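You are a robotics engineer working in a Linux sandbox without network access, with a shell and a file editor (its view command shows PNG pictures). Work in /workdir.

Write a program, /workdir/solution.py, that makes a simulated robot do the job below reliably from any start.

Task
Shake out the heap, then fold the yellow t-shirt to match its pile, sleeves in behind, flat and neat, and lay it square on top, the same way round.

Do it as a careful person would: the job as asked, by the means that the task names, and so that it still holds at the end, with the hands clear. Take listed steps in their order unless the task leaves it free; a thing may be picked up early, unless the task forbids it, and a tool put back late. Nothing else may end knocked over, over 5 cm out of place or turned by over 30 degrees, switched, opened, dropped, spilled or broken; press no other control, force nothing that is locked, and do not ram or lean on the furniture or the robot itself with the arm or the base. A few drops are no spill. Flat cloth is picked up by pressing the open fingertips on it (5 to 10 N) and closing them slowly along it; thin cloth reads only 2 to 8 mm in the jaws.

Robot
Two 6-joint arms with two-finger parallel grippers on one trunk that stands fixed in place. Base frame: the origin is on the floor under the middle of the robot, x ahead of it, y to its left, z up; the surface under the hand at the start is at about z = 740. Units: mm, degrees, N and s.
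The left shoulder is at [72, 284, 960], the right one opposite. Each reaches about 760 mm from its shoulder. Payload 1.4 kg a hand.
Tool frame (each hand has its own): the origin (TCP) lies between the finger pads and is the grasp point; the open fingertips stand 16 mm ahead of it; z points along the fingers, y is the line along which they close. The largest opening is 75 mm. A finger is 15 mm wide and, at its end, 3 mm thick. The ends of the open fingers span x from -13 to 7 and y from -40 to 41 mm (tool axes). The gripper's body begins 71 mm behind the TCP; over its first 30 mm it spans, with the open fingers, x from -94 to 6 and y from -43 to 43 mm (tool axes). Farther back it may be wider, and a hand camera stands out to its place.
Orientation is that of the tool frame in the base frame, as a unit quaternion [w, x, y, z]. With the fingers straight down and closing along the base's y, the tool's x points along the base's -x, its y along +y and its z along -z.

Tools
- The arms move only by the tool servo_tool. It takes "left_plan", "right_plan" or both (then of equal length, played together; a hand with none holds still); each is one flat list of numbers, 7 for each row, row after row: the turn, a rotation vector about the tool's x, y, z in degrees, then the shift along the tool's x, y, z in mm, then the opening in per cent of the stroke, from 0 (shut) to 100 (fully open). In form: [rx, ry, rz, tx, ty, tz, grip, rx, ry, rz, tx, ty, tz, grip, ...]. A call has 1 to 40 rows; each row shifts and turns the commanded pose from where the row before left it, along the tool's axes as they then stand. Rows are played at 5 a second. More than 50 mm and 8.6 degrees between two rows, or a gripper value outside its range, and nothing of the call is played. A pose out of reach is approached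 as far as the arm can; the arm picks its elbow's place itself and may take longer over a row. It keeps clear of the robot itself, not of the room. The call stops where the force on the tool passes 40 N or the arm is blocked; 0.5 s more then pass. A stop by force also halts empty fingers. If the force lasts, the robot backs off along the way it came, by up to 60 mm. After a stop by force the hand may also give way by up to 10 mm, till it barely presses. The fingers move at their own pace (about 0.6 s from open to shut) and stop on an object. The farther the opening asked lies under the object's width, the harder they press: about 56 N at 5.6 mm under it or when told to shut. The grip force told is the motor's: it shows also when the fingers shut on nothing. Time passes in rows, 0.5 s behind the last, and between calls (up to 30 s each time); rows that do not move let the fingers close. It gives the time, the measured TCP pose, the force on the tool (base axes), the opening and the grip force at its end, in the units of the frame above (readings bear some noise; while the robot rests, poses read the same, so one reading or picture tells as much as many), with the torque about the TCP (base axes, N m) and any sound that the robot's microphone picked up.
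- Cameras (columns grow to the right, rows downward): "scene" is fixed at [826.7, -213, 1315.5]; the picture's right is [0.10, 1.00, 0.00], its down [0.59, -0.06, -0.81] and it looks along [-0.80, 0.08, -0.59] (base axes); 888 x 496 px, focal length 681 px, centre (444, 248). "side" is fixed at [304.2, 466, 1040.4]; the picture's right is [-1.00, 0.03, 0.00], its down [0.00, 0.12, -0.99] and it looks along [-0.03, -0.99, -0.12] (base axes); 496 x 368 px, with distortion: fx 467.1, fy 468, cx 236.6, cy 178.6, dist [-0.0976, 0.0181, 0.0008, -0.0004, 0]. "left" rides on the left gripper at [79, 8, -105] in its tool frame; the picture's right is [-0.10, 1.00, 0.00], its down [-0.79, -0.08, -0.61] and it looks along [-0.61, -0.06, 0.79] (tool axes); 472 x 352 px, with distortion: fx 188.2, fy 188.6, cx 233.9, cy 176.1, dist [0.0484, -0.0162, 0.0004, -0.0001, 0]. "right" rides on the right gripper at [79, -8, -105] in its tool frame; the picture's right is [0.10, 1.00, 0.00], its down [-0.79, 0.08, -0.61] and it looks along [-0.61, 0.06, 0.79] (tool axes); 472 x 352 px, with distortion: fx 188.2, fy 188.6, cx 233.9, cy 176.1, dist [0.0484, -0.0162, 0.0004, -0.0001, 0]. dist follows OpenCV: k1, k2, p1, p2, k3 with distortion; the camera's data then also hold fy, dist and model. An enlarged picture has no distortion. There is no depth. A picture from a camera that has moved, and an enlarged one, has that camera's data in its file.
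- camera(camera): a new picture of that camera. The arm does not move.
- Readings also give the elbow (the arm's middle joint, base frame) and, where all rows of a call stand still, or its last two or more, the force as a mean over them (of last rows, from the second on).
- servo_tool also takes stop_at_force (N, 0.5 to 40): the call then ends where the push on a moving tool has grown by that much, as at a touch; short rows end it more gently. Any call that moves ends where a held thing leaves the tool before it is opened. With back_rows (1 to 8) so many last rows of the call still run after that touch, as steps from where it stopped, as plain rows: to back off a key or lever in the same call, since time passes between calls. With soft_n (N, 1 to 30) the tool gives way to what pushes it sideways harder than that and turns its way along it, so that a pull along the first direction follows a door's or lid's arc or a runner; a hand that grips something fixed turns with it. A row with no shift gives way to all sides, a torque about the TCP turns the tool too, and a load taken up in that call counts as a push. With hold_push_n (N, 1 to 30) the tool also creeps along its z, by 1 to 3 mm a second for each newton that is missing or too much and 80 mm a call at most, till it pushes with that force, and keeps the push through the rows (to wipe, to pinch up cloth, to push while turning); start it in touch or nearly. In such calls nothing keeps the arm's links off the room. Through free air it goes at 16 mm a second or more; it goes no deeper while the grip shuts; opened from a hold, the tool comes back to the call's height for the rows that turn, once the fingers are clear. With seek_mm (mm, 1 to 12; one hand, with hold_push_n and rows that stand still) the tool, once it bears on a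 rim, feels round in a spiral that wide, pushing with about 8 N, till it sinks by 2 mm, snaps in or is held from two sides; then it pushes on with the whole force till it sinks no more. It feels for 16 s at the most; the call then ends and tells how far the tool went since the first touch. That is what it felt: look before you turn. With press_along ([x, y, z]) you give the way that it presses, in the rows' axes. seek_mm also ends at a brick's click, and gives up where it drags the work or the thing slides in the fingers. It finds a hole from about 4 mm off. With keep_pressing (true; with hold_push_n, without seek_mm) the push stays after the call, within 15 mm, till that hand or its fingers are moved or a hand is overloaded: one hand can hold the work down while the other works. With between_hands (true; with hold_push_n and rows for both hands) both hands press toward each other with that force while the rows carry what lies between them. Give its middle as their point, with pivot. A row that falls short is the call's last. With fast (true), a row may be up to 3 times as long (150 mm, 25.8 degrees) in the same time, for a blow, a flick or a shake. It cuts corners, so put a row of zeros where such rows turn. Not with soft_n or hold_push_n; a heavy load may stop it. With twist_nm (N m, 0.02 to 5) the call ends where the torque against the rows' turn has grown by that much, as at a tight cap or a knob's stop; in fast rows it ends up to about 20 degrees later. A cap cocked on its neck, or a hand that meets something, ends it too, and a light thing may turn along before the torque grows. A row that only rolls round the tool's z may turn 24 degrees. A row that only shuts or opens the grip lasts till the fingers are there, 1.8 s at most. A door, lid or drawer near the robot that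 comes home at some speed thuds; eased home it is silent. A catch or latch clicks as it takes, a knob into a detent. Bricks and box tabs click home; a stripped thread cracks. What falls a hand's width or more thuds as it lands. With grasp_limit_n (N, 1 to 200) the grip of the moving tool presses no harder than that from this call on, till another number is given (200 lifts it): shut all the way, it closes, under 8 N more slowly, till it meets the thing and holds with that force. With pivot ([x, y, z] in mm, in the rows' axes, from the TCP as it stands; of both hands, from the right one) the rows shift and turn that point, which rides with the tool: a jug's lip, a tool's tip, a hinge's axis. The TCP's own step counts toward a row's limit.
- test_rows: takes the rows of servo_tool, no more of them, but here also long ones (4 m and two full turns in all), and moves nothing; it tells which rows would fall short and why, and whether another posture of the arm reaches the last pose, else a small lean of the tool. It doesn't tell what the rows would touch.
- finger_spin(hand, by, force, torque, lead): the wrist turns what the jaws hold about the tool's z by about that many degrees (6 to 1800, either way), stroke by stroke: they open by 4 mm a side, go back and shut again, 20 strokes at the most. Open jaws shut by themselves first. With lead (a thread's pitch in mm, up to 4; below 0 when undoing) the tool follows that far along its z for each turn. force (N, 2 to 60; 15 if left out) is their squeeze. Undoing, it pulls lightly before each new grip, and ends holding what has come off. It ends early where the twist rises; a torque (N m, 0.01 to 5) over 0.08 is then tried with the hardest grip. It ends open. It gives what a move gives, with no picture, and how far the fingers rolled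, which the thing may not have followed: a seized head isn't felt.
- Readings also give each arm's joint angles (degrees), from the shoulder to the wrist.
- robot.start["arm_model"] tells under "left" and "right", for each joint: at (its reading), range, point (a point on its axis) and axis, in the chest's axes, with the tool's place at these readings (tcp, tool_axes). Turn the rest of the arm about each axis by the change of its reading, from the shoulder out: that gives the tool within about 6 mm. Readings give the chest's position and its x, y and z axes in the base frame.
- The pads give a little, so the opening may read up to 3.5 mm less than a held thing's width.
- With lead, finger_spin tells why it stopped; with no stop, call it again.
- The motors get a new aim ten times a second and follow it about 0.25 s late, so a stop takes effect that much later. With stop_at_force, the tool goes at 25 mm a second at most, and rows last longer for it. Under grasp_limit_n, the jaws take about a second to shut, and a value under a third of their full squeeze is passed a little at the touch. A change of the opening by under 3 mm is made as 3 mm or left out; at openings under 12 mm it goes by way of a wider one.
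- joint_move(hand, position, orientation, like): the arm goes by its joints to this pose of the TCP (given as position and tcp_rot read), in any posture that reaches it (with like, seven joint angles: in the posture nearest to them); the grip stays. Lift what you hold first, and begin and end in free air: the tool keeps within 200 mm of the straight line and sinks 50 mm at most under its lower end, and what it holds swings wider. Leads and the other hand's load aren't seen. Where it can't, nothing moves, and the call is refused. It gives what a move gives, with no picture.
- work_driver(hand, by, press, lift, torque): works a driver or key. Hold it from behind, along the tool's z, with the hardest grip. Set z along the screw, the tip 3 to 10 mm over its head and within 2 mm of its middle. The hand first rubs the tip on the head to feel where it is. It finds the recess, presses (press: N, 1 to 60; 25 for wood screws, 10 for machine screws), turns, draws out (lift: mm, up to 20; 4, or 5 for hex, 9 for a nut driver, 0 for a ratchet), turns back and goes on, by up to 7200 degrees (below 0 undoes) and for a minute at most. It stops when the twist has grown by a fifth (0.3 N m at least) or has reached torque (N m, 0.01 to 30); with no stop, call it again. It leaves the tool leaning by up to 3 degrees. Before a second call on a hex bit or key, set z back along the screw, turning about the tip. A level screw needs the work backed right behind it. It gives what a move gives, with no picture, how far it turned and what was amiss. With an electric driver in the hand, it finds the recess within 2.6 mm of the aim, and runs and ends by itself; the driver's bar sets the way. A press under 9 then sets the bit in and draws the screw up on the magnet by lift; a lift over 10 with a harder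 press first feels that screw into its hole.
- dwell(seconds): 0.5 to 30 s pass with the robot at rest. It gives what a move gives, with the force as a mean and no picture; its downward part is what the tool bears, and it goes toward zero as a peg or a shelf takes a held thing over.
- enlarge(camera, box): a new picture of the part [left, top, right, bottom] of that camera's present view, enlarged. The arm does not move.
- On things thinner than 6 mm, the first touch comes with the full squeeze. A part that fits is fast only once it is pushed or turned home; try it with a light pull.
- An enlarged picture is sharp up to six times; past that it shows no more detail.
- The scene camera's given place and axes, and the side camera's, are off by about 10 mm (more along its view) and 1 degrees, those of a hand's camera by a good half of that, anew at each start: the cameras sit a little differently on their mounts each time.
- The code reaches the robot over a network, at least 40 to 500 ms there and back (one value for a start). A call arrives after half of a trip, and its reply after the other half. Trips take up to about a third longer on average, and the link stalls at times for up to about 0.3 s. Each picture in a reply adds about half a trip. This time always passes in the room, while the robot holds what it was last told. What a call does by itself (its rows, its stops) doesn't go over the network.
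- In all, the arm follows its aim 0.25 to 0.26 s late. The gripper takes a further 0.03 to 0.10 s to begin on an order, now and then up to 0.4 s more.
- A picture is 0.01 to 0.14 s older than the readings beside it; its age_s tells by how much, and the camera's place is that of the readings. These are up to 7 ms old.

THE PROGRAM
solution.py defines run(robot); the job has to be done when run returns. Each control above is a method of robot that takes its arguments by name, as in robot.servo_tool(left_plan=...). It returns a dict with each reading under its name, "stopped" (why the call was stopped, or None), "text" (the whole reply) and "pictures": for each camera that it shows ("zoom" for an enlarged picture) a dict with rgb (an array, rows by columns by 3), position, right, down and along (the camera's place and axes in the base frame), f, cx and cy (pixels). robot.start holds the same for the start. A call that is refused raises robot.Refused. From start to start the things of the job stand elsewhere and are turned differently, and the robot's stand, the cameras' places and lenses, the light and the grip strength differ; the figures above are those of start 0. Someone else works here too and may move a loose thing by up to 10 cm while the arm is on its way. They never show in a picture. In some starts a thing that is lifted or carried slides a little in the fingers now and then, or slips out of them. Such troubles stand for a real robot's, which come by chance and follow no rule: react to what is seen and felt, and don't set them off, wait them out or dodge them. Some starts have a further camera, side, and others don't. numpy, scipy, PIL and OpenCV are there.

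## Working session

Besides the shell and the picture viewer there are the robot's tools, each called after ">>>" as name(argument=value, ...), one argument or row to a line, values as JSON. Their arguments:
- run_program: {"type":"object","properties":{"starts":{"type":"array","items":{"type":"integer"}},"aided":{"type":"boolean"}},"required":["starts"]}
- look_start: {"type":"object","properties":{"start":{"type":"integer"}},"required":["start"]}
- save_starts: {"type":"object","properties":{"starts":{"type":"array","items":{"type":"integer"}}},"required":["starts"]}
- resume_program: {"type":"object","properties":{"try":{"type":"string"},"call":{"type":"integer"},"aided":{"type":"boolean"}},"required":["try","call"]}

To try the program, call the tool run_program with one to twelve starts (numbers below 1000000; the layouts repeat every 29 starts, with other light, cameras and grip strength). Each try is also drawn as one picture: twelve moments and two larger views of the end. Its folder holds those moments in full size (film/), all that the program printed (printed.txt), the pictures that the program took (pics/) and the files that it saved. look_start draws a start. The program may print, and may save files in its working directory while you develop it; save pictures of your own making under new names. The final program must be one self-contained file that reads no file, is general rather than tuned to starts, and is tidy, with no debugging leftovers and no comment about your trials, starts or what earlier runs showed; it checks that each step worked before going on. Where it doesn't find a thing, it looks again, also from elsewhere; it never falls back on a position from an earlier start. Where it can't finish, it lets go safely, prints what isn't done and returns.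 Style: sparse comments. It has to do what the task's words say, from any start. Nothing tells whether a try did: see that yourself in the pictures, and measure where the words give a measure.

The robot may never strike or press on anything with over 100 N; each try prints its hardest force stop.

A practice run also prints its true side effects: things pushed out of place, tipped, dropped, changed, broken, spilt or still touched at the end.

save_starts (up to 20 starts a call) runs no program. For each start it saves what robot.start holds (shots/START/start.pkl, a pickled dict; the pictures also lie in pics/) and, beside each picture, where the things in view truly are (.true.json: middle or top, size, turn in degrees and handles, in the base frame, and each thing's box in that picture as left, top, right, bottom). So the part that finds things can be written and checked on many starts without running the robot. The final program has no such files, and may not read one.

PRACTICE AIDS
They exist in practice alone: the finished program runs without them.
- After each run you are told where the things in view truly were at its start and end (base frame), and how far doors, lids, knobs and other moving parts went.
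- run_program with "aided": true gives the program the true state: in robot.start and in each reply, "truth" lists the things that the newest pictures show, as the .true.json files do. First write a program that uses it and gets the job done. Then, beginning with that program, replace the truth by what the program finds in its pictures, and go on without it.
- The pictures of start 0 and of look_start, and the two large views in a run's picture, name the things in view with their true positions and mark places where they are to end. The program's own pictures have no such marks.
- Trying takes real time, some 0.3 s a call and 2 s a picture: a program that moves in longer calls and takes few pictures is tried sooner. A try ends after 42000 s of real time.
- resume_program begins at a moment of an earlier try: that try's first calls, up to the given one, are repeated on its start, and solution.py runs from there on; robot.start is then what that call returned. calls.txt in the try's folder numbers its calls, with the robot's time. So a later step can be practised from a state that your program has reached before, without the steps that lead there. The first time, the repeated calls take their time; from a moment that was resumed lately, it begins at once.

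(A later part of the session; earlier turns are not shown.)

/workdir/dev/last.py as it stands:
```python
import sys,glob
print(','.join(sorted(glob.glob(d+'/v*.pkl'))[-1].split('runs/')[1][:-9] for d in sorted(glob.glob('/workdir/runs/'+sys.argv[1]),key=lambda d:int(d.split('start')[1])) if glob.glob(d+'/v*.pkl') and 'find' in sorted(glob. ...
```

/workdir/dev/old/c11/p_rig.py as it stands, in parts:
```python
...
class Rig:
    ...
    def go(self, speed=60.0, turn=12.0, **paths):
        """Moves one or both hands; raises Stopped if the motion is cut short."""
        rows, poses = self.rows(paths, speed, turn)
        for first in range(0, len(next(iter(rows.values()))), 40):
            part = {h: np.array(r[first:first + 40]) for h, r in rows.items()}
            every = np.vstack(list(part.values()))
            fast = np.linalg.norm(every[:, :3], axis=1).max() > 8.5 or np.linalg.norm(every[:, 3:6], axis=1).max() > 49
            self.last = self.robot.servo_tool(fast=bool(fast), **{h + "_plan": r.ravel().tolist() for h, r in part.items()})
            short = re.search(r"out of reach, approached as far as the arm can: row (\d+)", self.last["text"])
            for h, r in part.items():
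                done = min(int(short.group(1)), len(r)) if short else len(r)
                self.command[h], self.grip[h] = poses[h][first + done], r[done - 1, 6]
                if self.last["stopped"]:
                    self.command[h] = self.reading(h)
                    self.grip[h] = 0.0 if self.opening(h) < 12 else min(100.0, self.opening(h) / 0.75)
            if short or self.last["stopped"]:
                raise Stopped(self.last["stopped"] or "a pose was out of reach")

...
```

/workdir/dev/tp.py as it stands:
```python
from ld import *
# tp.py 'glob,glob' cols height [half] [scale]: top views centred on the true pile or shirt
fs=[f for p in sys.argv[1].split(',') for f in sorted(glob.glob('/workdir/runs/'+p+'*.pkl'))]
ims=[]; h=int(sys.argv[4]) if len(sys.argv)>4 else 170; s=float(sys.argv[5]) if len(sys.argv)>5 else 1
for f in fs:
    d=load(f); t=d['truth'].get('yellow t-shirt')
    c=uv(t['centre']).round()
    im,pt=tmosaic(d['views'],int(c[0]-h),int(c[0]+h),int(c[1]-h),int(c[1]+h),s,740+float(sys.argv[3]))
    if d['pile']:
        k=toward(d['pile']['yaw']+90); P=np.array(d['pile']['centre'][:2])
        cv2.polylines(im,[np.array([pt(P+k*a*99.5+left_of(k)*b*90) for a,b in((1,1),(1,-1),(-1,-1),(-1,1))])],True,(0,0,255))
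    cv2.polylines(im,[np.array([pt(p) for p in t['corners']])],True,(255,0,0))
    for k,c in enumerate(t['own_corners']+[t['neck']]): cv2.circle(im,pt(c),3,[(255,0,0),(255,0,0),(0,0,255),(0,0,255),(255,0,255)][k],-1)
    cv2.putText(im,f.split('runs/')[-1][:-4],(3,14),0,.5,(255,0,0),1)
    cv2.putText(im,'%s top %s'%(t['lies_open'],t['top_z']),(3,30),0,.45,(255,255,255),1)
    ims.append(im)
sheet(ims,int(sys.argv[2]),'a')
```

>>> run_program(
  starts=[5,7,19,4,11,12,13,14,16,17,28,26],
  aided=true,
)

```text
start 5: the program ran to its end; ended at 593 s after 397 calls; force stops 5, the hardest at 40 N; side effects: none; picture: runs/064_start5/film.png
truly, at the start (base frame, mm): yellow t-shirt middle [434.0, -351.0, 773.0], its own corners (two of the hem, then the upper outer ends) [[509.0, -405.0, 750.0], [469.0, -331.0, 741.0], [424.0, -248.0, 745.0], [402.0, -441.0, 741.0]], the middle of its top edge [346.0, -320.0, 745.0], 21% lying open; door middle [511.0, 440.0, 999.0], turned to 0.0 degrees (shut 0.0, open 100.0); steel pot middle [233.0, -573.0, 768.0], turned 135.0 degrees; brass sieve middle [171.0, -614.0, 764.0], turned 135.0 degrees; splash ring middle [133.0, -673.0, 747.0], turned 135.0 degrees; door lever middle [715.0, 236.0, 1021.0], turned to -0.0 degrees (shut 0.0, open 40.0); washer lid middle [54.0, -695.0, 750.0], turned 135.0 degrees
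truly, at the end (base frame, mm): yellow t-shirt middle [743.0, -109.0, 795.0], its own corners (two of the hem, then the upper outer ends) [[818.0, -120.0, 789.0], [775.0, -146.0, 793.0], [786.0, -103.0, 804.0], [714.0, -109.0, 786.0]], the middle of its top edge [827.0, -139.0, 791.0], 26% lying open; door middle [511.0, 440.0, 999.0], turned to 0.0 degrees (shut 0.0, open 100.0); steel pot middle [233.0, -573.0, 768.0], turned 135.0 degrees; brass sieve middle [171.0, -614.0, 764.0], turned 135.0 degrees; splash ring middle [133.0, -673.0, 747.0], turned 135.0 degrees; door lever middle [715.0, 236.0, 1021.0], turned to -0.0 degrees (shut 0.0, open 40.0); washer lid middle [54.0, -695.0, 750.0], turned 135.0 degrees
truly, parts that move: door turns from 0 (shut) to 100 (open) degrees: 0 at the start, 0 to 0 on the way, 0 at the end; door lever turns from 0 (shut) to 40 (open) degrees: -0 at the start, -0 to -0 on the way, -0 at the end

start 7: the program ran to its end; ended at 481 s after 406 calls; force stops 1, the hardest at 40 N; side effects: none; picture: runs/064_start7/film.png
truly, at the start (base frame, mm): yellow t-shirt middle [401.0, -243.0, 773.0], its own corners (two of the hem, then the upper outer ends) [[326.0, -189.0, 750.0], [365.0, -263.0, 741.0], [410.0, -346.0, 745.0], [432.0, -153.0, 741.0]], the middle of its top edge [488.0, -274.0, 745.0], 21% lying open; steel pot middle [198.0, -467.0, 768.0], turned 135.0 degrees; brass sieve middle [136.0, -508.0, 764.0], turned 135.0 degrees; splash ring middle [98.0, -567.0, 747.0], turned 135.0 degrees; washer lid middle [19.0, -589.0, 750.0], turned 135.0 degrees
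truly, at the end (base frame, mm): yellow t-shirt middle [783.0, -84.0, 792.0], its own corners (two of the hem, then the upper outer ends) [[887.0, -143.0, 779.0], [780.0, -147.0, 786.0], [769.0, -115.0, 796.0], [761.0, -99.0, 785.0]], the middle of its top edge [802.0, -188.0, 788.0], 31% lying open; steel pot middle [198.0, -467.0, 768.0], turned 135.0 degrees; door middle [475.0, 546.0, 999.0], turned to 0.0 degrees (shut 0.0, open 100.0); brass sieve middle [136.0, -508.0, 764.0], turned 135.0 degrees; splash ring middle [98.0, -567.0, 747.0], turned 135.0 degrees; door lever middle [679.0, 342.0, 1021.0], turned to -0.0 degrees (shut 0.0, open 40.0); wooden caddy middle [251.0, -675.0, 756.0], turned -135.0 degrees; washer lid middle [19.0, -589.0, 750.0], turned 135.0 degrees
truly, parts that move: door turns from 0 (shut) to 100 (open) degrees: 0 at the start, 0 to 0 on the way, 0 at the end; door lever turns from 0 (shut) to 40 (open) degrees: -0 at the start, -0 to -0 on the way, -0 at the end

start 19: the program ran to its end; ended at 602 s after 386 calls; force stops 0; side effects: none; picture: runs/064_start19/film.png
truly, at the start (base frame, mm): yellow t-shirt middle [365.0, -349.0, 773.0], its own corners (two of the hem, then the upper outer ends) [[290.0, -295.0, 750.0], [330.0, -369.0, 741.0], [375.0, -452.0, 745.0], [397.0, -259.0, 741.0]], the middle of its top edge [453.0, -380.0, 745.0], 21% lying open; steel pot middle [163.0, -573.0, 768.0], turned 135.0 degrees; brass sieve middle [100.0, -614.0, 764.0], turned 135.0 degrees
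truly, at the end (base frame, mm): yellow t-shirt middle [779.0, -180.0, 793.0], its own corners (two of the hem, then the upper outer ends) [[858.0, -196.0, 786.0], [847.0, -234.0, 787.0], [800.0, -160.0, 804.0], [784.0, -183.0, 789.0]], the middle of its top edge [838.0, -247.0, 793.0], 30% lying open; door middle [440.0, 440.0, 999.0], turned to 0.0 degrees (shut 0.0, open 100.0); steel pot middle [163.0, -573.0, 768.0], turned 135.0 degrees; door lever middle [644.0, 236.0, 1021.0], turned to -0.0 degrees (shut 0.0, open 40.0); brass sieve middle [100.0, -614.0, 764.0], turned 135.0 degrees; splash ring middle [62.0, -673.0, 747.0], turned 135.0 degrees
truly, parts that move: door turns from 0 (shut) to 100 (open) degrees: 0 at the start, 0 to 0 on the way, 0 at the end; door lever turns from 0 (shut) to 40 (open) degrees: -0 at the start, -0 to -0 on the way, -0 at the end

start 4: the program ran to its end; ended at 731 s after 482 calls; force stops 1, the hardest at 40 N; side effects: none; picture: runs/064_start4/film.png
truly, at the start (base frame, mm): yellow t-shirt middle [398.0, -245.0, 773.0], its own corners (two of the hem, then the upper outer ends) [[473.0, -299.0, 750.0], [434.0, -225.0, 741.0], [389.0, -142.0, 745.0], [367.0, -335.0, 741.0]], the middle of its top edge [311.0, -214.0, 745.0], 21% lying open; steel pot middle [198.0, -467.0, 768.0], turned 135.0 degrees; brass sieve middle [136.0, -508.0, 764.0], turned 135.0 degrees; splash ring middle [98.0, -567.0, 747.0], turned 135.0 degrees; washer lid middle [19.0, -589.0, 750.0], turned 135.0 degrees; wooden caddy middle [251.0, -675.0, 756.0], turned -135.0 degrees
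truly, at the end (base frame, mm): yellow t-shirt middle [460.0, -237.0, 748.0], its own corners (two of the hem, then the upper outer ends) [[257.0, -201.0, 692.0], [317.0, -346.0, 744.0], [601.0, -263.0, 761.0], [467.0, -102.0, 745.0]], the middle of its top edge [586.0, -253.0, 742.0], 68% lying open; steel pot middle [198.0, -467.0, 768.0], turned 135.0 degrees; door middle [475.0, 546.0, 999.0], turned to 0.0 degrees (shut 0.0, open 100.0); brass sieve middle [136.0, -508.0, 764.0], turned 135.0 degrees; splash ring middle [98.0, -567.0, 747.0], turned 135.0 degrees; door lever middle [679.0, 342.0, 1021.0], turned to -0.0 degrees (shut 0.0, open 40.0); wooden caddy middle [251.0, -675.0, 756.0], turned -135.0 degrees; washer lid middle [19.0, -589.0, 750.0], turned 135.0 degrees
truly, parts that move: door turns from 0 (shut) to 100 (open) degrees: 0 at the start, 0 to 0 on the way, 0 at the end; door lever turns from 0 (shut) to 40 (open) degrees: -0 at the start, -0 to -0 on the way, -0 at the end

start 11: the program ran to its end; ended at 534 s after 372 calls; force stops 0; side effects: tee pile was pushed out of place; picture: runs/064_start11/film.png
truly, at the start (base frame, mm): yellow t-shirt middle [401.0, -243.0, 773.0], its own corners (two of the hem, then the upper outer ends) [[326.0, -189.0, 750.0], [365.0, -263.0, 741.0], [410.0, -346.0, 745.0], [432.0, -153.0, 741.0]], the middle of its top edge [488.0, -274.0, 745.0], 21% lying open; steel pot middle [198.0, -467.0, 768.0], turned 135.0 degrees; door middle [475.0, 546.0, 999.0], turned to 0.0 degrees (shut 0.0, open 100.0); brass sieve middle [136.0, -508.0, 764.0], turned 135.0 degrees; door lever middle [679.0, 342.0, 1021.0], turned to -0.0 degrees (shut 0.0, open 40.0); splash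 ring middle [98.0, -567.0, 747.0], turned 135.0 degrees; wooden caddy middle [251.0, -675.0, 756.0], turned -135.0 degrees; washer lid middle [19.0, -589.0, 750.0], turned 135.0 degrees
truly, at the end (base frame, mm): yellow t-shirt middle [638.0, -66.0, 791.0], its own corners (two of the hem, then the upper outer ends) [[562.0, -118.0, 788.0], [574.0, -65.0, 801.0], [642.0, -101.0, 801.0], [623.0, -61.0, 803.0]], the middle of its top edge [578.0, -83.0, 808.0], 29% lying open; steel pot middle [198.0, -467.0, 768.0], turned 135.0 degrees; door middle [475.0, 546.0, 999.0], turned to 0.0 degrees (shut 0.0, open 100.0); brass sieve middle [136.0, -508.0, 764.0], turned 135.0 degrees; splash ring middle [98.0, -567.0, 747.0], turned 135.0 degrees; wooden caddy middle [251.0, -675.0, 756.0], turned -135.0 degrees; door lever middle [679.0, 342.0, 1021.0], turned to -0.0 degrees (shut 0.0, open 40.0)
truly, parts that move: door turns from 0 (shut) to 100 (open) degrees: 0 at the start, 0 to 0 on the way, 0 at the end; door lever turns from 0 (shut) to 40 (open) degrees: -0 at the start, -0 to -0 on the way, -0 at the end

start 12: the program ran to its end; ended at 599 s after 393 calls; force stops 2, the hardest at 43 N; side effects: tee pile was pushed out of place; picture: runs/064_start12/film.png
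truly, at the start (base frame, mm): yellow t-shirt middle [398.0, -245.0, 773.0], its own corners (two of the hem, then the upper outer ends) [[473.0, -299.0, 750.0], [434.0, -225.0, 741.0], [389.0, -142.0, 745.0], [367.0, -335.0, 741.0]], the middle of its top edge [311.0, -214.0, 745.0], 21% lying open; steel pot middle [198.0, -467.0, 768.0], turned 135.0 degrees; wooden caddy middle [251.0, -675.0, 756.0], turned -135.0 degrees
truly, at the end (base frame, mm): yellow t-shirt middle [365.0, -299.0, 755.0], its own corners (two of the hem, then the upper outer ends) [[350.0, -370.0, 753.0], [299.0, -323.0, 749.0], [364.0, -320.0, 750.0], [416.0, -293.0, 755.0]], the middle of its top edge [297.0, -362.0, 747.0], 26% lying open; steel pot middle [198.0, -467.0, 768.0], turned 135.0 degrees; door middle [475.0, 546.0, 999.0], turned to 0.0 degrees (shut 0.0, open 100.0); brass sieve middle [136.0, -508.0, 764.0], turned 135.0 degrees; splash ring middle [98.0, -567.0, 747.0], turned 135.0 degrees; wooden caddy middle [251.0, -675.0, 756.0], turned -135.0 degrees
truly, parts that move: door turns from 0 (shut) to 100 (open) degrees: 0 at the start, 0 to 0 on the way, 0 at the end; door lever turns from 0 (shut) to 40 (open) degrees: -0 at the start, -0 to -0 on the way, -0 at the end

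start 13: the program ran to its end; ended at 728 s after 519 calls; force stops 1, the hardest at 40 N; side effects: tee pile was pushed out of place; picture: runs/064_start13/film.png
truly, at the start (base frame, mm): yellow t-shirt middle [398.0, -245.0, 773.0], its own corners (two of the hem, then the upper outer ends) [[473.0, -299.0, 750.0], [434.0, -225.0, 741.0], [389.0, -142.0, 745.0], [367.0, -335.0, 741.0]], the middle of its top edge [311.0, -214.0, 745.0], 21% lying open; steel pot middle [198.0, -467.0, 768.0], turned 135.0 degrees; door middle [475.0, 546.0, 999.0], turned to 0.0 degrees (shut 0.0, open 100.0); brass sieve middle [136.0, -508.0, 764.0], turned 135.0 degrees; splash ring middle [98.0, -567.0, 747.0], turned 135.0 degrees; door lever middle [679.0, 342.0, 1021.0], turned to -0.0 degrees (shut 0.0, open 40.0); wooden caddy middle [251.0, -675.0, 756.0], turned -135.0 degrees; washer lid middle [19.0, -589.0, 750.0], turned 135.0 degrees
truly, at the end (base frame, mm): yellow t-shirt middle [542.0, -108.0, 793.0], its own corners (two of the hem, then the upper outer ends) [[559.0, -184.0, 791.0], [494.0, -132.0, 785.0], [531.0, -154.0, 786.0], [585.0, -88.0, 785.0]], the middle of its top edge [490.0, -193.0, 783.0], 31% lying open; steel pot middle [198.0, -467.0, 768.0], turned 135.0 degrees; door middle [475.0, 546.0, 999.0], turned to 0.0 degrees (shut 0.0, open 100.0); brass sieve middle [136.0, -508.0, 764.0], turned 135.0 degrees; splash ring middle [98.0, -567.0, 747.0], turned 135.0 degrees; door lever middle [679.0, 342.0, 1021.0], turned to -0.0 degrees (shut 0.0, open 40.0); wooden caddy middle [251.0, -675.0, 756.0], turned -135.0 degrees; washer lid middle [19.0, -589.0, 750.0], turned 135.0 degrees; folded yellow t-shirt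 middle [538.0, -120.0, 770.0], turned 150.0 degrees
truly, parts that move: door turns from 0 (shut) to 100 (open) degrees: 0 at the start, 0 to 0 on the way, 0 at the end; door lever turns from 0 (shut) to 40 (open) degrees: -0 at the start, -0 to -0 on the way, -0 at the end

start 14: the program ran to its end; ended at 449 s after 305 calls; force stops 0; side effects: none; picture: runs/064_start14/film.png
truly, at the start (base frame, mm): yellow t-shirt middle [401.0, -243.0, 773.0], its own corners (two of the hem, then the upper outer ends) [[326.0, -189.0, 750.0], [365.0, -263.0, 741.0], [410.0, -346.0, 745.0], [432.0, -153.0, 741.0]], the middle of its top edge [488.0, -274.0, 745.0], 21% lying open; steel pot middle [198.0, -467.0, 768.0], turned 135.0 degrees; brass sieve middle [136.0, -508.0, 764.0], turned 135.0 degrees; splash ring middle [98.0, -567.0, 747.0], turned 135.0 degrees; washer lid middle [19.0, -589.0, 750.0], turned 135.0 degrees; wooden caddy middle [251.0, -675.0, 756.0], turned -135.0 degrees
truly, at the end (base frame, mm): yellow t-shirt middle [729.0, -52.0, 793.0], its own corners (two of the hem, then the upper outer ends) [[806.0, -75.0, 789.0], [756.0, -130.0, 793.0], [763.0, -83.0, 786.0], [714.0, -36.0, 786.0]], the middle of its top edge [801.0, -107.0, 787.0], 30% lying open; steel pot middle [198.0, -467.0, 768.0], turned 135.0 degrees; door middle [475.0, 546.0, 999.0], turned to 0.0 degrees (shut 0.0, open 100.0); brass sieve middle [136.0, -508.0, 764.0], turned 135.0 degrees; splash ring middle [98.0, -567.0, 747.0], turned 135.0 degrees; wooden caddy middle [251.0, -675.0, 756.0], turned -135.0 degrees; door lever middle [679.0, 342.0, 1021.0], turned to -0.0 degrees (shut 0.0, open 40.0); washer lid middle [19.0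, -589.0, 750.0], turned 135.0 degrees
truly, parts that move: door turns from 0 (shut) to 100 (open) degrees: 0 at the start, 0 to 0 on the way, 0 at the end; door lever turns from 0 (shut) to 40 (open) degrees: -0 at the start, -0 to -0 on the way, -0 at the end

start 16: the program ran to its end; ended at 585 s after 417 calls; force stops 0; side effects: none; picture: runs/064_start16/film.png
truly, at the start (base frame, mm): yellow t-shirt middle [436.0, -279.0, 773.0], its own corners (two of the hem, then the upper outer ends) [[361.0, -224.0, 750.0], [400.0, -298.0, 741.0], [445.0, -381.0, 745.0], [468.0, -188.0, 741.0]], the middle of its top edge [524.0, -309.0, 745.0], 21% lying open; steel pot middle [233.0, -502.0, 768.0], turned 135.0 degrees; brass sieve middle [171.0, -543.0, 764.0], turned 135.0 degrees; splash ring middle [133.0, -602.0, 747.0], turned 135.0 degrees
truly, at the end (base frame, mm): yellow t-shirt middle [428.0, -411.0, 752.0], its own corners (two of the hem, then the upper outer ends) [[425.0, -581.0, 742.0], [520.0, -524.0, 742.0], [568.0, -320.0, 744.0], [393.0, -346.0, 777.0]], the middle of its top edge [355.0, -261.0, 746.0], 58% lying open; steel pot middle [233.0, -502.0, 768.0], turned 135.0 degrees; door middle [511.0, 511.0, 999.0], turned to 0.0 degrees (shut 0.0, open 100.0); brass sieve middle [171.0, -543.0, 764.0], turned 135.0 degrees; splash ring middle [133.0, -602.0, 747.0], turned 135.0 degrees; door lever middle [715.0, 306.0, 1021.0], turned to -0.0 degrees (shut 0.0, open 40.0); wooden caddy middle [286.0, -711.0, 756.0], turned -135.0 degrees; washer lid middle [54.0, -624.0, 750.0], turned 135.0 degrees
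truly, parts that move: door turns from 0 (shut) to 100 (open) degrees: 0 at the start, 0 to 0 on the way, 0 at the end; door lever turns from 0 (shut) to 40 (open) degrees: -0 at the start, -0 to -0 on the way, -0 at the end

start 17: the program ran to its end; ended at 895 s after 683 calls; force stops 0; side effects: tee pile was pushed out of place; picture: runs/064_start17/film.png
truly, at the start (base frame, mm): yellow t-shirt middle [398.0, -245.0, 773.0], its own corners (two of the hem, then the upper outer ends) [[473.0, -299.0, 750.0], [434.0, -225.0, 741.0], [389.0, -142.0, 745.0], [367.0, -335.0, 741.0]], the middle of its top edge [311.0, -214.0, 745.0], 21% lying open; steel pot middle [198.0, -467.0, 768.0], turned 135.0 degrees; brass sieve middle [136.0, -508.0, 764.0], turned 135.0 degrees; splash ring middle [98.0, -567.0, 747.0], turned 135.0 degrees; wooden caddy middle [251.0, -675.0, 756.0], turned -135.0 degrees; washer lid middle [19.0, -589.0, 750.0], turned 135.0 degrees
truly, at the end (base frame, mm): yellow t-shirt middle [585.0, -45.0, 794.0], its own corners (two of the hem, then the upper outer ends) [[578.0, -113.0, 790.0], [546.0, -102.0, 786.0], [577.0, -44.0, 798.0], [580.0, -49.0, 785.0]], the middle of its top edge [529.0, -126.0, 787.0], 30% lying open; steel pot middle [198.0, -467.0, 768.0], turned 135.0 degrees; door middle [475.0, 546.0, 999.0], turned to 0.0 degrees (shut 0.0, open 100.0); brass sieve middle [136.0, -508.0, 764.0], turned 135.0 degrees; splash ring middle [98.0, -567.0, 747.0], turned 135.0 degrees; door lever middle [679.0, 342.0, 1021.0], turned to -0.0 degrees (shut 0.0, open 40.0); wooden caddy middle [251.0, -675.0, 756.0], turned -135.0 degrees; washer lid middle [19.0, -589.0, 750.0], turned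 135.0 degrees
truly, parts that move: door turns from 0 (shut) to 100 (open) degrees: 0 at the start, 0 to 0 on the way, 0 at the end; door lever turns from 0 (shut) to 40 (open) degrees: -0 at the start, -0 to -0 on the way, -0 at the end

start 28: the program ran to its end; ended at 627 s after 415 calls; force stops 3, the hardest at 40 N; side effects: tee pile was pushed out of place; picture: runs/064_start28/film.png
truly, at the start (base frame, mm): yellow t-shirt middle [434.0, -209.0, 773.0], its own corners (two of the hem, then the upper outer ends) [[509.0, -264.0, 750.0], [469.0, -190.0, 741.0], [424.0, -107.0, 745.0], [402.0, -300.0, 741.0]], the middle of its top edge [346.0, -178.0, 745.0], 21% lying open; steel pot middle [233.0, -431.0, 768.0], turned 135.0 degrees; brass sieve middle [171.0, -472.0, 764.0], turned 135.0 degrees; splash ring middle [133.0, -532.0, 747.0], turned 135.0 degrees; wooden caddy middle [286.0, -640.0, 756.0], turned -135.0 degrees; washer lid middle [54.0, -554.0, 750.0], turned 135.0 degrees
truly, at the end (base frame, mm): yellow t-shirt middle [566.0, -68.0, 794.0], its own corners (two of the hem, then the upper outer ends) [[565.0, -187.0, 782.0], [514.0, -111.0, 795.0], [559.0, -108.0, 786.0], [583.0, -37.0, 785.0]], the middle of its top edge [532.0, -147.0, 787.0], 29% lying open; steel pot middle [233.0, -431.0, 768.0], turned 135.0 degrees; brass sieve middle [171.0, -472.0, 764.0], turned 135.0 degrees; splash ring middle [133.0, -532.0, 747.0], turned 135.0 degrees; door middle [511.0, 581.0, 999.0], turned to 0.0 degrees (shut 0.0, open 100.0); wooden caddy middle [286.0, -640.0, 756.0], turned -135.0 degrees; washer lid middle [54.0, -554.0, 750.0], turned 135.0 degrees
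truly, parts that move: door turns from 0 (shut) to 100 (open) degrees: 0 at the start, 0 to 0 on the way, 0 at the end; door lever turns from 0 (shut) to 40 (open) degrees: -0 at the start, -0 to -0 on the way, -0 at the end

start 26: the program ran to its end; ended at 576 s after 362 calls; force stops 1, the hardest at 40 N; side effects: none; picture: runs/064_start26/film.png
truly, at the start (base frame, mm): yellow t-shirt middle [436.0, -279.0, 773.0], its own corners (two of the hem, then the upper outer ends) [[361.0, -224.0, 750.0], [400.0, -298.0, 741.0], [445.0, -381.0, 745.0], [468.0, -188.0, 741.0]], the middle of its top edge [524.0, -309.0, 745.0], 21% lying open; steel pot middle [233.0, -502.0, 768.0], turned 135.0 degrees; brass sieve middle [171.0, -543.0, 764.0], turned 135.0 degrees; splash ring middle [133.0, -602.0, 747.0], turned 135.0 degrees; washer lid middle [54.0, -624.0, 750.0], turned 135.0 degrees
truly, at the end (base frame, mm): yellow t-shirt middle [747.0, -96.0, 794.0], its own corners (two of the hem, then the upper outer ends) [[820.0, -91.0, 789.0], [778.0, -152.0, 790.0], [743.0, -182.0, 793.0], [777.0, -120.0, 787.0]], the middle of its top edge [837.0, -135.0, 784.0], 30% lying open; steel pot middle [233.0, -502.0, 768.0], turned 135.0 degrees; door middle [511.0, 511.0, 999.0], turned to 0.0 degrees (shut 0.0, open 100.0); brass sieve middle [171.0, -543.0, 764.0], turned 135.0 degrees; splash ring middle [133.0, -602.0, 747.0], turned 135.0 degrees; wooden caddy middle [286.0, -711.0, 756.0], turned -135.0 degrees; washer lid middle [54.0, -624.0, 750.0], turned 135.0 degrees
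truly, parts that move: door turns from 0 (shut) to 100 (open) degrees: 0 at the start, 0 to 0 on the way, 0 at the end; door lever turns from 0 (shut) to 40 (open) degrees: -0 at the start, -0 to -0 on the way, -0 at the end
```

```bash
cd /workdir/dev; for s in 5 7 19 4 11 12 13 14 16 17 28 26; do echo "--- $s"; grep -E "FAILED|GAVE|END|!!|CLOSE" ../runs/064_start$s/log.txt | sed 's/servo_tool stopped: stopped//; s/out of reach, approached as far as the arm can//; s/; the commanded.*//; s/(the readings.*//' | cut -c1-130 | uniq -c; done; python3 tp.py $(python3 last.py '064_*') 4 55 170 0.9
```

```text
--- 5
      1    !! call 212 left hand : row 3 (row 3: the arm would meet the robot's body; short by 25.0 mm and 2.0 degrees)
      1     FAILED a pose was out of reach
      1    !! call 243  in row 3 (right hand): the force on the tool passed its limit at 40 N 
      1     FAILED stopped in row 3 (right hand): the force on the tool passed its limit at 40 N 
      1    !! call 259  in row 3 (right hand): the force on the tool passed its limit at 40 N 
      1     FAILED stopped in row 3 (right hand): the force on the tool passed its limit at 40 N 
      1    !! call 275  in row 3 (right hand): the force on the tool passed its limit at 40 N 
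      1     FAILED stopped in row 3 (right hand): the force on the tool passed its limit at 40 N 
      1    !! call 345  in row 3 (right hand): the force on the tool passed its limit at 40 N 
      1     FAILED stopped in row 3 (right hand): the force on the tool passed its limit at 40 N 
      1    !! call 370  in row 3 (right hand): the force on the tool passed its limit at 40 N 
      1     FAILED stopped in row 3 (right hand): the force on the tool passed its limit at 40 N 
      1 END 592.6 home [456. 587.] pile [458. 578.] 4.635463714599609 [160. 192.] [192. 232.]
--- 7
      1    !! call 301 left hand : row 3 (row 3: the arm would meet the robot's body; short by 8.0 mm and 1.0 degrees)
      1    !! call 303 left hand : row 1 (row 1: the arm would meet the robot's body; short by 25.0 mm and 2.0 degrees)
      1     FAILED a pose was out of reach
      1    !! call 334  in row 3 (right hand): the force on the tool passed its limit at 40 N 
      1     FAILED stopped in row 3 (right hand): the force on the tool passed its limit at 40 N 
      1 END 481.1 home [483. 630.] pile [506. 630.] -1.3322200775146769 [163. 188.] [218. 198.]
--- 19
      1    !! call 125 left hand : row 15 (row 15: the arm would meet the other arm; short by 3.0 mm and 0.0 degrees)
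      1 GAVE UP the pile is not back in its place
      1 END 601.4 home [380. 690.] pile [431. 684.] -4.014175415039091 [164. 195.] [209. 217.]
--- 4
      1    !! call 403 left hand : row 13 (row 13: the arm would meet the other arm; short by 12.0 mm and 2.0 degrees)
      1    !! call 450  in row 7 (right hand): the force on the tool passed its limit at 40 N 
      1     FAILED stopped in row 7 (right hand): the force on the tool passed its limit at 40 N 
      1 GAVE UP the shirt could not be laid out flat
      1 END 730.9 home [471. 584.] pile [471. 585.] 0.8905410766601278 [162. 194.] [164. 193.]
--- 11
      1    !! call 298  in row 1 (right hand): the force on the tool changed by as much as was asked
      1    !! call 326  in row 4 (right hand): the force on the tool changed by as much as was asked
      1    !! call 340  in row 4 (right hand): the force on the tool changed by as much as was asked
      1    !! call 354  in row 6 (right hand): the force on the tool changed by as much as was asked
      1 GAVE UP the pile is not back in its place
      1 END 534.0 home [505. 554.] pile [388. 487.] -6.36784553527832 [169. 196.] [209. 198.]
--- 12
      1    !! call 227  in row 5 (right hand): the force on the tool changed by as much as was asked
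      1    !! call 237  in row 5 (right hand): the force on the tool changed by as much as was asked
      1    !! call 247  in row 5 (right hand): the force on the tool changed by as much as was asked
      1    !! call 257  in row 5 (right hand): the force on the tool changed by as much as was asked
      1    !! call 267  in row 4 (right hand): the force on the tool changed by as much as was asked
      1    !! call 277  in row 4 (right hand): the force on the tool changed by as much as was asked
      1 CLOSE ['stack', 'attempt', 'draw_onto', 'go'] gap now 8.059915690268355
      1     FAILED the arms would come too close
      1 CLOSE ['stack', 'attempt', 'draw_onto', 'go'] gap now 2.5038058994164487
      1     FAILED the arms would come too close
      1 CLOSE ['stack', 'attempt', 'draw_onto', 'go'] gap now 11.606516215896903
      1     FAILED the arms would come too close
      1 GAVE UP the folded shirt could not be laid on its pile
      1    !! call 347  in row 3 (right hand): the force on the tool passed its limit at 43 N 
      1     FAILED stopped in row 3 (right hand): the force on the tool passed its limit at 43 N 
      1    !! call 363  in row 3 (right hand): the force on the tool passed its limit at 40 N 
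      1     FAILED stopped in row 3 (right hand): the force on the tool passed its limit at 40 N 
      1 GAVE UP the folded shirts are not to be seen
      1 END 598.7 home [455. 493.] pile [323. 459.] -22.43299102783203 [160. 191.] [147. 207.]
--- 13
      1    !! call 341  in row 7 (right hand): the force on the tool changed by as much as was asked
      1    !! call 351  in row 6 (right hand): the force on the tool changed by as much as was asked
      1    !! call 359  in row 3 (right hand): the force on the tool passed its limit at 40 N 
      1     FAILED stopped in row 3 (right hand): the force on the tool passed its limit at 40 N 
      1    !! call 431  in row 3 (right hand): the force on the tool changed by as much as was asked
      1    !! call 445  in row 3 (right hand): the force on the tool changed by as much as was asked
      1    !! call 459  in row 3 (right hand): the force on the tool changed by as much as was asked
      1    !! call 473  in row 2 (right hand): the force on the tool changed by as much as was asked
      1    !! call 487  in row 2 (right hand): the force on the tool changed by as much as was asked
      1    !! call 501  in row 3 (right hand): the force on the tool changed by as much as was asked
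      1 GAVE UP the pile is not back in its place
      1 END 728.1 home [443. 617.] pile [304. 459.] -65.37115097045898 [159. 190.] [199. 194.]
--- 14
      1    !! call 96 the left forearm leant on something, up to 6 N
      1 END 449.2 home [483. 533.] pile [497. 541.] -2.935672760009794 [161. 192.] [202. 200.]
--- 16
      1    !! call 148 left hand : row 12 (row 12: the arm would meet the other arm; short by 23.0 mm and 1.0 degrees)
      1    !! call 148 the left forearm leant on something, up to 14 N
      1    !! call 148  in row 13 (right hand): the arm was blocked (forearm on the other arm)
      1     FAILED stopped in row 13 (right hand): the arm was blocked (forearm on the other arm)
      4     FAILED the fingers did not catch the cloth
      1 GAVE UP the shirt could not be laid out flat
      1 END 584.7 home [411. 684.] pile [402. 681.] 4.57391357421875 [154. 186.] [160. 189.]
--- 17
      4     FAILED a pose lies out of reach
      1    !! call 254 left hand : row 12 (row 12: the arm can't take that pose from this posture; short by 4.0 mm and 0.0 degrees)
      1    !! call 609  in row 4 (right hand): the force on the tool changed by as much as was asked
      1    !! call 623  in row 3 (right hand): the force on the tool changed by as much as was asked
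      1    !! call 637  in row 3 (right hand): the force on the tool changed by as much as was asked
      1    !! call 651  in row 4 (right hand): the force on the tool changed by as much as was asked
      1    !! call 665  in row 4 (right hand): the force on the tool changed by as much as was asked
      1 GAVE UP the pile is not back in its place
      1 END 895.1 home [466. 531.] pile [381. 441.] -47.489553451538086 [159. 186.] [190. 189.]
--- 28
      1    !! call 223  in row 3 (right hand): the force on the tool passed its limit at 40 N 
      1     FAILED stopped in row 3 (right hand): the force on the tool passed its limit at 40 N 
      1    !! call 239  in row 3 (right hand): the force on the tool passed its limit at 40 N 
      1     FAILED stopped in row 3 (right hand): the force on the tool passed its limit at 40 N 
      1    !! call 257  in row 10 (right hand): the force on the tool changed by as much as was asked
      1    !! call 269  in row 3 (right hand): the force on the tool passed its limit at 40 N 
      1     FAILED stopped in row 3 (right hand): the force on the tool passed its limit at 40 N 
      1    !! call 341  in row 3 (right hand): the force on the tool changed by as much as was asked
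      1    !! call 355  in row 5 (right hand): the force on the tool changed by as much as was asked
      1    !! call 369  in row 5 (right hand): the force on the tool changed by as much as was asked
      1    !! call 383  in row 4 (right hand): the force on the tool changed by as much as was asked
      1    !! call 397  in row 4 (right hand): the force on the tool changed by as much as was asked
      1 GAVE UP the pile is not back in its place
      1 END 627.0 home [480. 505.] pile [348. 448.] 20.36358642578128 [163. 193.] [193. 199.]
--- 26
      1    !! call 258  in row 3 (right hand): the force on the tool passed its limit at 40 N 
      1     FAILED stopped in row 3 (right hand): the force on the tool passed its limit at 40 N 
      1    !! call 330  in row 8 (right hand): the force on the tool changed by as much as was asked
      1 END 575.5 home [465. 609.] pile [477. 587.] 1.7405014038085938 [161. 191.] [219. 201.]
```

View /workdir/v/a.jpg

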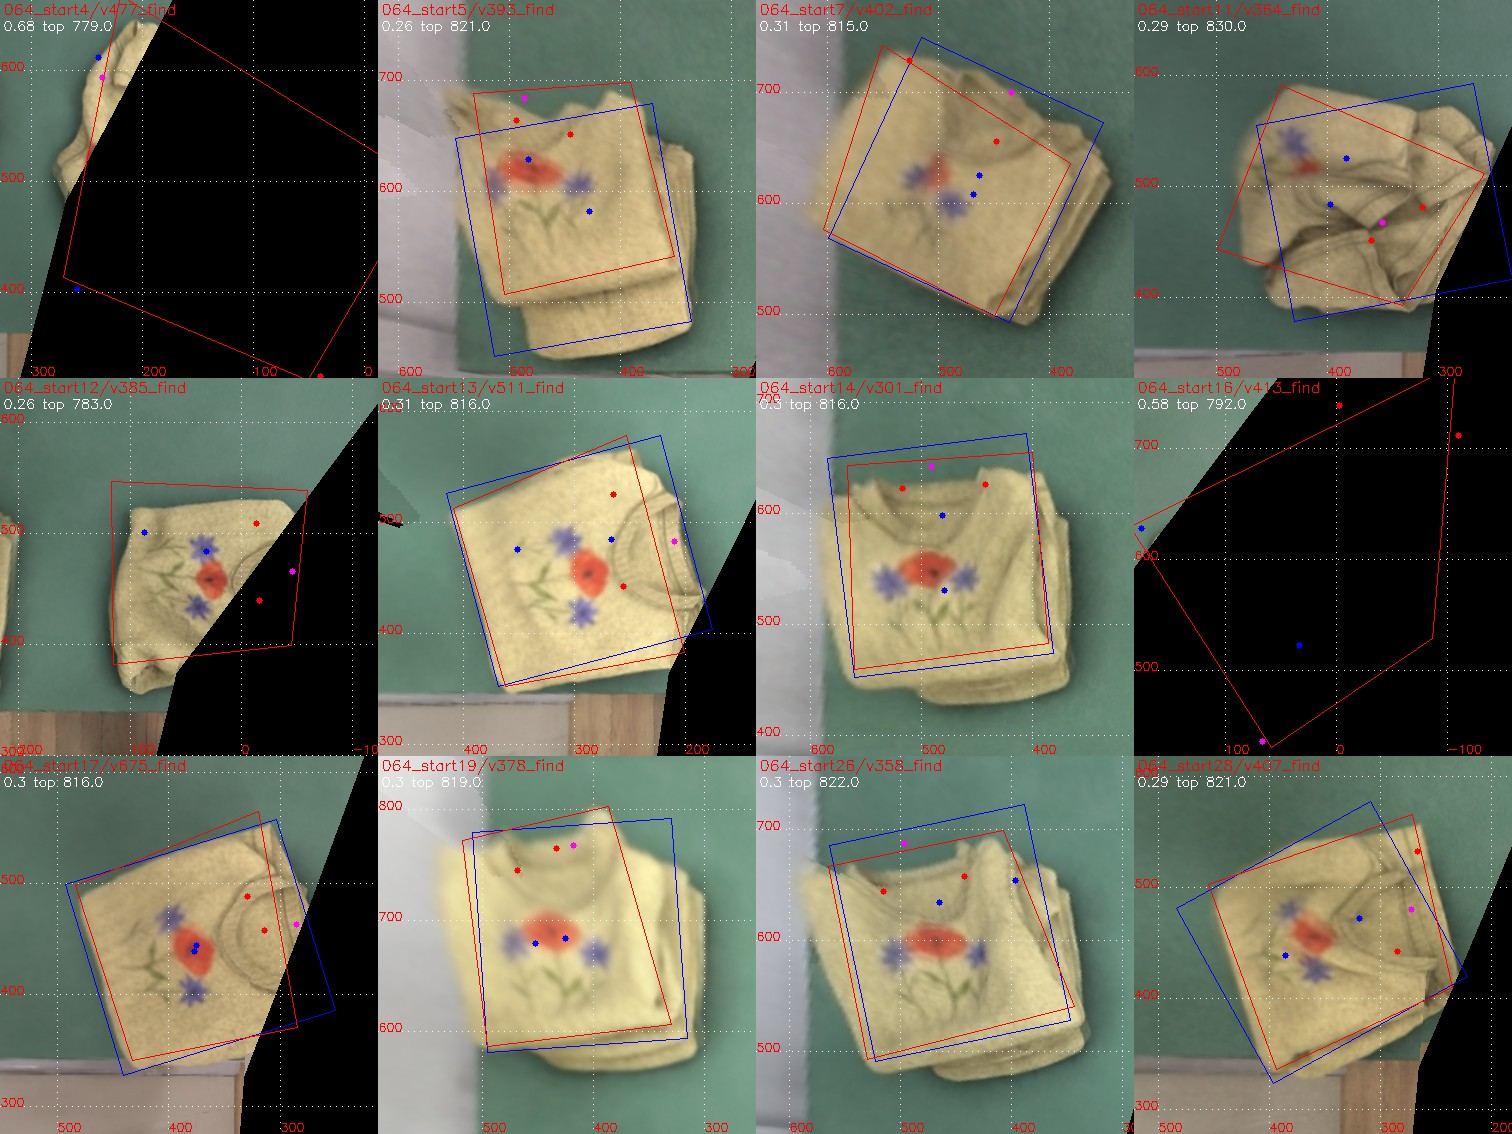

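```bash
cd /workdir/dev && cat shear.py; for s in 17 5 26; do echo "--- $s"; grep -E "^floor|^behind|^pushed|    push |!!|== find" ../runs/064_start$s/log.txt | tail -22 | sed 's/servo_tool stopped: stopped//; s/real [0-9]* //; s/open.*st/st/' | cut -c1-120; done
```

```text
# shear.py GLOB [kind]: how the two pile shirts moved in each draw / push / onto
import sys,glob,re,numpy as np
for d in sorted(glob.glob('/workdir/runs/'+sys.argv[1])):
    prev=None; what=[]
    for l in open(d+'/log.txt'):
        if l.startswith(('on pile','drawn','pushed')) or ' push ' in l or 'held at [' in l: what.append(l)
        m=re.findall(r'\((-?\d+), (-?\d+), (\d+)\)',l) if l.startswith('== find') else []
        if len(m)==2:
            a=np.array(m,float)
            if prev is not None and what:
                kind='draw' if what[0].startswith('on pile') else 'onto' if 'held' in what[0] else 'push'
                sh=lambda a:'%2.0f/%2.0f'%(np.linalg.norm(a[0,:2]-a[1,:2]),abs(a[0,2]-a[1,2]))
                num=lambda s,k:np.array(re.findall(r'\[([^\]]*)\]',s)[k].split(),float)
                x=''
                if kind=='draw' and len(what)>1: x='finger %s z %s errz %s Fz %s'%((num(what[1],0)-num(what[0],0))[:2],[num(w,0)[2] for w in what],[num(w,1)[2] for w in what],[num(w,2)[2] for w in what])
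                if kind=='push': x='%s miss %s %.0f'%(num(what[0],0),(a.mean(0)[:2]-num(what[0],1)).round(),a.mean(0)[2]-float(what[0].split()[-1]))+(' z %.0f err %.0f'%(num(what[1],0)[2],num(what[1],1)[2]) if len(what)>1 else '')
                if len(sys.argv)<3 or sys.argv[2]==kind: print(d.split('/')[-1],kind,sh(prev),'->',sh(a),'moved',(a.mean(0)-prev.mean(0)).round(),x.replace('np.float64',''))
            prev=a; what=[]
--- 17
== find #633 t=833 top 816.0 open 0.3 (372, 443, 163) (380, 451, 166)
    push [  1 -36 135] [474. 534.] 116.96
floor    #635 t=837.2 r uv [308. 324. 730.] err [-3. -4.  2.] F [ 0. -0.  1.] st [ 38. -23. -90.]
behind   #636 t=838.3 r uv [313. 339. 737.] err [-2. -4.  2.] F [-1. -1.  0.] st [ 38. -23. -90.]
   !! call 637  in row 3 (right hand): the force on the tool changed by as much as was asked; the commanded pose now lie
pushed   #638 t=840.9 r uv [315. 338. 738.] err [ 0. -1.  0.] F [-0.  0. -1.] st [ 36. -23. -90.]
== find #643 t=846 top 816.0 open 0.3 (372, 443, 163) (380, 451, 166)
== find #647 t=850 top 816.0 open 0.3 (372, 443, 163) (380, 451, 166)
    push [  1 -36 135] [473. 534.] 117.23
floor    #649 t=854.4 r uv [310. 324. 731.] err [ 0. -3.  3.] F [-1. -0.  0.] st [ 38. -23. -90.]
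behind   #650 t=855.4 r uv [315. 339. 737.] err [-0. -3.  2.] F [-1. -1. -0.] st [ 38. -23. -90.]
   !! call 651  in row 4 (right hand): the force on the tool changed by as much as was asked; the commanded pose now lie
pushed   #652 t=858.2 r uv [314. 338. 736.] err [ 0. -1.  0.] F [-1.  1.  0.] st [ 35. -23. -90.]
== find #657 t=864 top 816.0 open 0.3 (372, 443, 163) (380, 451, 166)
== find #661 t=867 top 816.0 open 0.3 (372, 443, 163) (380, 451, 166)
    push [  1 -36 135] [473. 534.] 117.2
floor    #663 t=871.2 r uv [312. 326. 732.] err [ 1. -1.  5.] F [-0. -0.  1.] st [ 38. -23. -90.]
behind   #664 t=872.4 r uv [315. 339. 740.] err [-0. -3.  3.] F [-2.  0.  1.] st [ 38. -23. -90.]
   !! call 665  in row 4 (right hand): the force on the tool changed by as much as was asked; the commanded pose now lie
pushed   #666 t=875.3 r uv [324. 349. 743.] err [ 0. -0.  0.] F [-1.  0.  1.] st [ 37. -23. -90.]
== find #671 t=881 top 816.0 open 0.3 (372, 443, 163) (380, 451, 166)
== find #675 t=884 top 816.0 open 0.3 (372, 443, 163) (380, 451, 166)
--- 5
== find #316 t=464 top 789.0 open 0.23 (482, 643, 166) (491, 649, 167)
== find #325 t=479 top 789.0 open 0.23 (296, 585, 166) (305, 590, 168)
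== find #329 t=484 top 789.0 open 0.23 (296, 585, 166) (305, 590, 168)
== find #343 t=506 top 822.0 open 0.26 (334, 578, 163) (308, 591, 168)
    push [  2 -36  60] [364. 558.] 146.6
   !! call 345  in row 3 (right hand): the force on the tool passed its limit at 40 N (the readings are from after the s
== find #355 t=523 top 822.0 open 0.26 (334, 578, 163) (308, 591, 168)
== find #359 t=528 top 822.0 open 0.26 (334, 578, 163) (308, 591, 168)
    push [  2 -36  60] [367. 556.] 146.75
floor    #361 t=532.2 r uv [180. 656. 741.] err [ 0.  5. 13.] F [-3. -2.  4.] st [42. 18. 90.]
behind   #362 t=533.5 r uv [196. 649. 750.] err [1. 2. 4.] F [-0. -1.  1.] st [42. 18. 90.]
pushed   #363 t=538.7 r uv [299. 645. 747.] err [0. 4. 5.] F [ 0.  1. -0.] st [48. 13. 90.]
== find #368 t=545 top 821.0 open 0.26 (379, 543, 135) (363, 554, 140)
    push [  1 -54  90] [454. 588.] 94.62
   !! call 370  in row 3 (right hand): the force on the tool passed its limit at 40 N (the readings are from after the s
== find #380 t=563 top 821.0 open 0.26 (379, 543, 135) (363, 554, 140)
== find #384 t=567 top 821.0 open 0.26 (379, 543, 135) (363, 554, 140)
    push [  1 -54  90] [455. 587.] 94.37
floor    #386 t=571.4 r uv [254. 491. 741.] err [ 5.  1. 13.] F [-4. -2.  6.] st [39. -9. 90.]
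behind   #387 t=572.8 r uv [262. 501. 751.] err [ 2. -2.  5.] F [-0.  0.  1.] st [39. -9. 90.]
pushed   #388 t=580.4 r uv [359. 639. 744.] err [-1.  2.  4.] F [-2. -0.  1.] st [53.  4. 90.]
== find #393 t=586 top 821.0 open 0.26 (442, 565, 80) (450, 591, 85)
--- 26
pushed   #294 t=458.1 r uv [400. 530. 741.] err [-2.  2.  3.] F [-4. -0.  2.] st [51.  5. 90.]
== find #299 t=464 top 785.0 open 0.29 (494, 590, 161) (503, 595, 162)
== find #308 t=480 top 785.0 open 0.29 (307, 512, 162) (315, 517, 163)
== find #312 t=486 top 785.0 open 0.29 (307, 512, 162) (315, 517, 163)
== find #326 t=510 top 822.0 open 0.3 (307, 512, 162) (315, 517, 163)
    push [  1 -27  90] [368. 588.] 138.08
floor    #328 t=514.5 r uv [253. 396. 740.] err [ 2. -3. 13.] F [-5. -5.  8.] st [ 34. -19. -90.]
behind   #329 t=515.9 r uv [259. 414. 750.] err [ 3. -0.  5.] F [-1. -0.  0.] st [ 34. -19. -90.]
   !! call 330  in row 8 (right hand): the force on the tool changed by as much as was asked; the commanded pose now lie
pushed   #331 t=520.7 r uv [266. 459. 742.] err [-0. -0. -0.] F [-0.  0. -0.] st [ 35. -16. -90.]
== find #336 t=527 top 822.0 open 0.3 (322, 543, 149) (332, 540, 150)
== find #340 t=531 top 822.0 open 0.3 (322, 543, 149) (332, 540, 150)
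    push [  1 -18  45] [367. 579.] 140.41
floor    #342 t=536.4 r uv [255. 442. 740.] err [-0. -0. 13.] F [-6. -5.  9.] st [ 37. -14. -90.]
behind   #343 t=537.8 r uv [267. 456. 751.] err [3. 0. 6.] F [-1. -0.  0.] st [ 37. -14. -90.]
pushed   #344 t=541.6 r uv [292. 515. 741.] err [-2. -7.  2.] F [-1. -1.  0.] st [ 41.  -8. -90.]
== find #349 t=548 top 822.0 open 0.3 (359, 585, 134) (368, 574, 135)
    push [  1 -54  90] [465. 603.] 86.64
floor    #351 t=552.9 r uv [252. 535. 739.] err [ 5.  1. 11.] F [-4. -2.  5.] st [42. -4. 90.]
behind   #352 t=554.3 r uv [261. 544. 748.] err [ 1. -2.  4.] F [-1. -1.  1.] st [42. -4. 90.]
pushed   #353 t=562.0 r uv [376. 668. 745.] err [-3.  4.  7.] F [-2. -1.  1.] st [56.  2. 90.]
== find #358 t=568 top 822.0 open 0.3 (455, 607, 78) (461, 600, 79)
```

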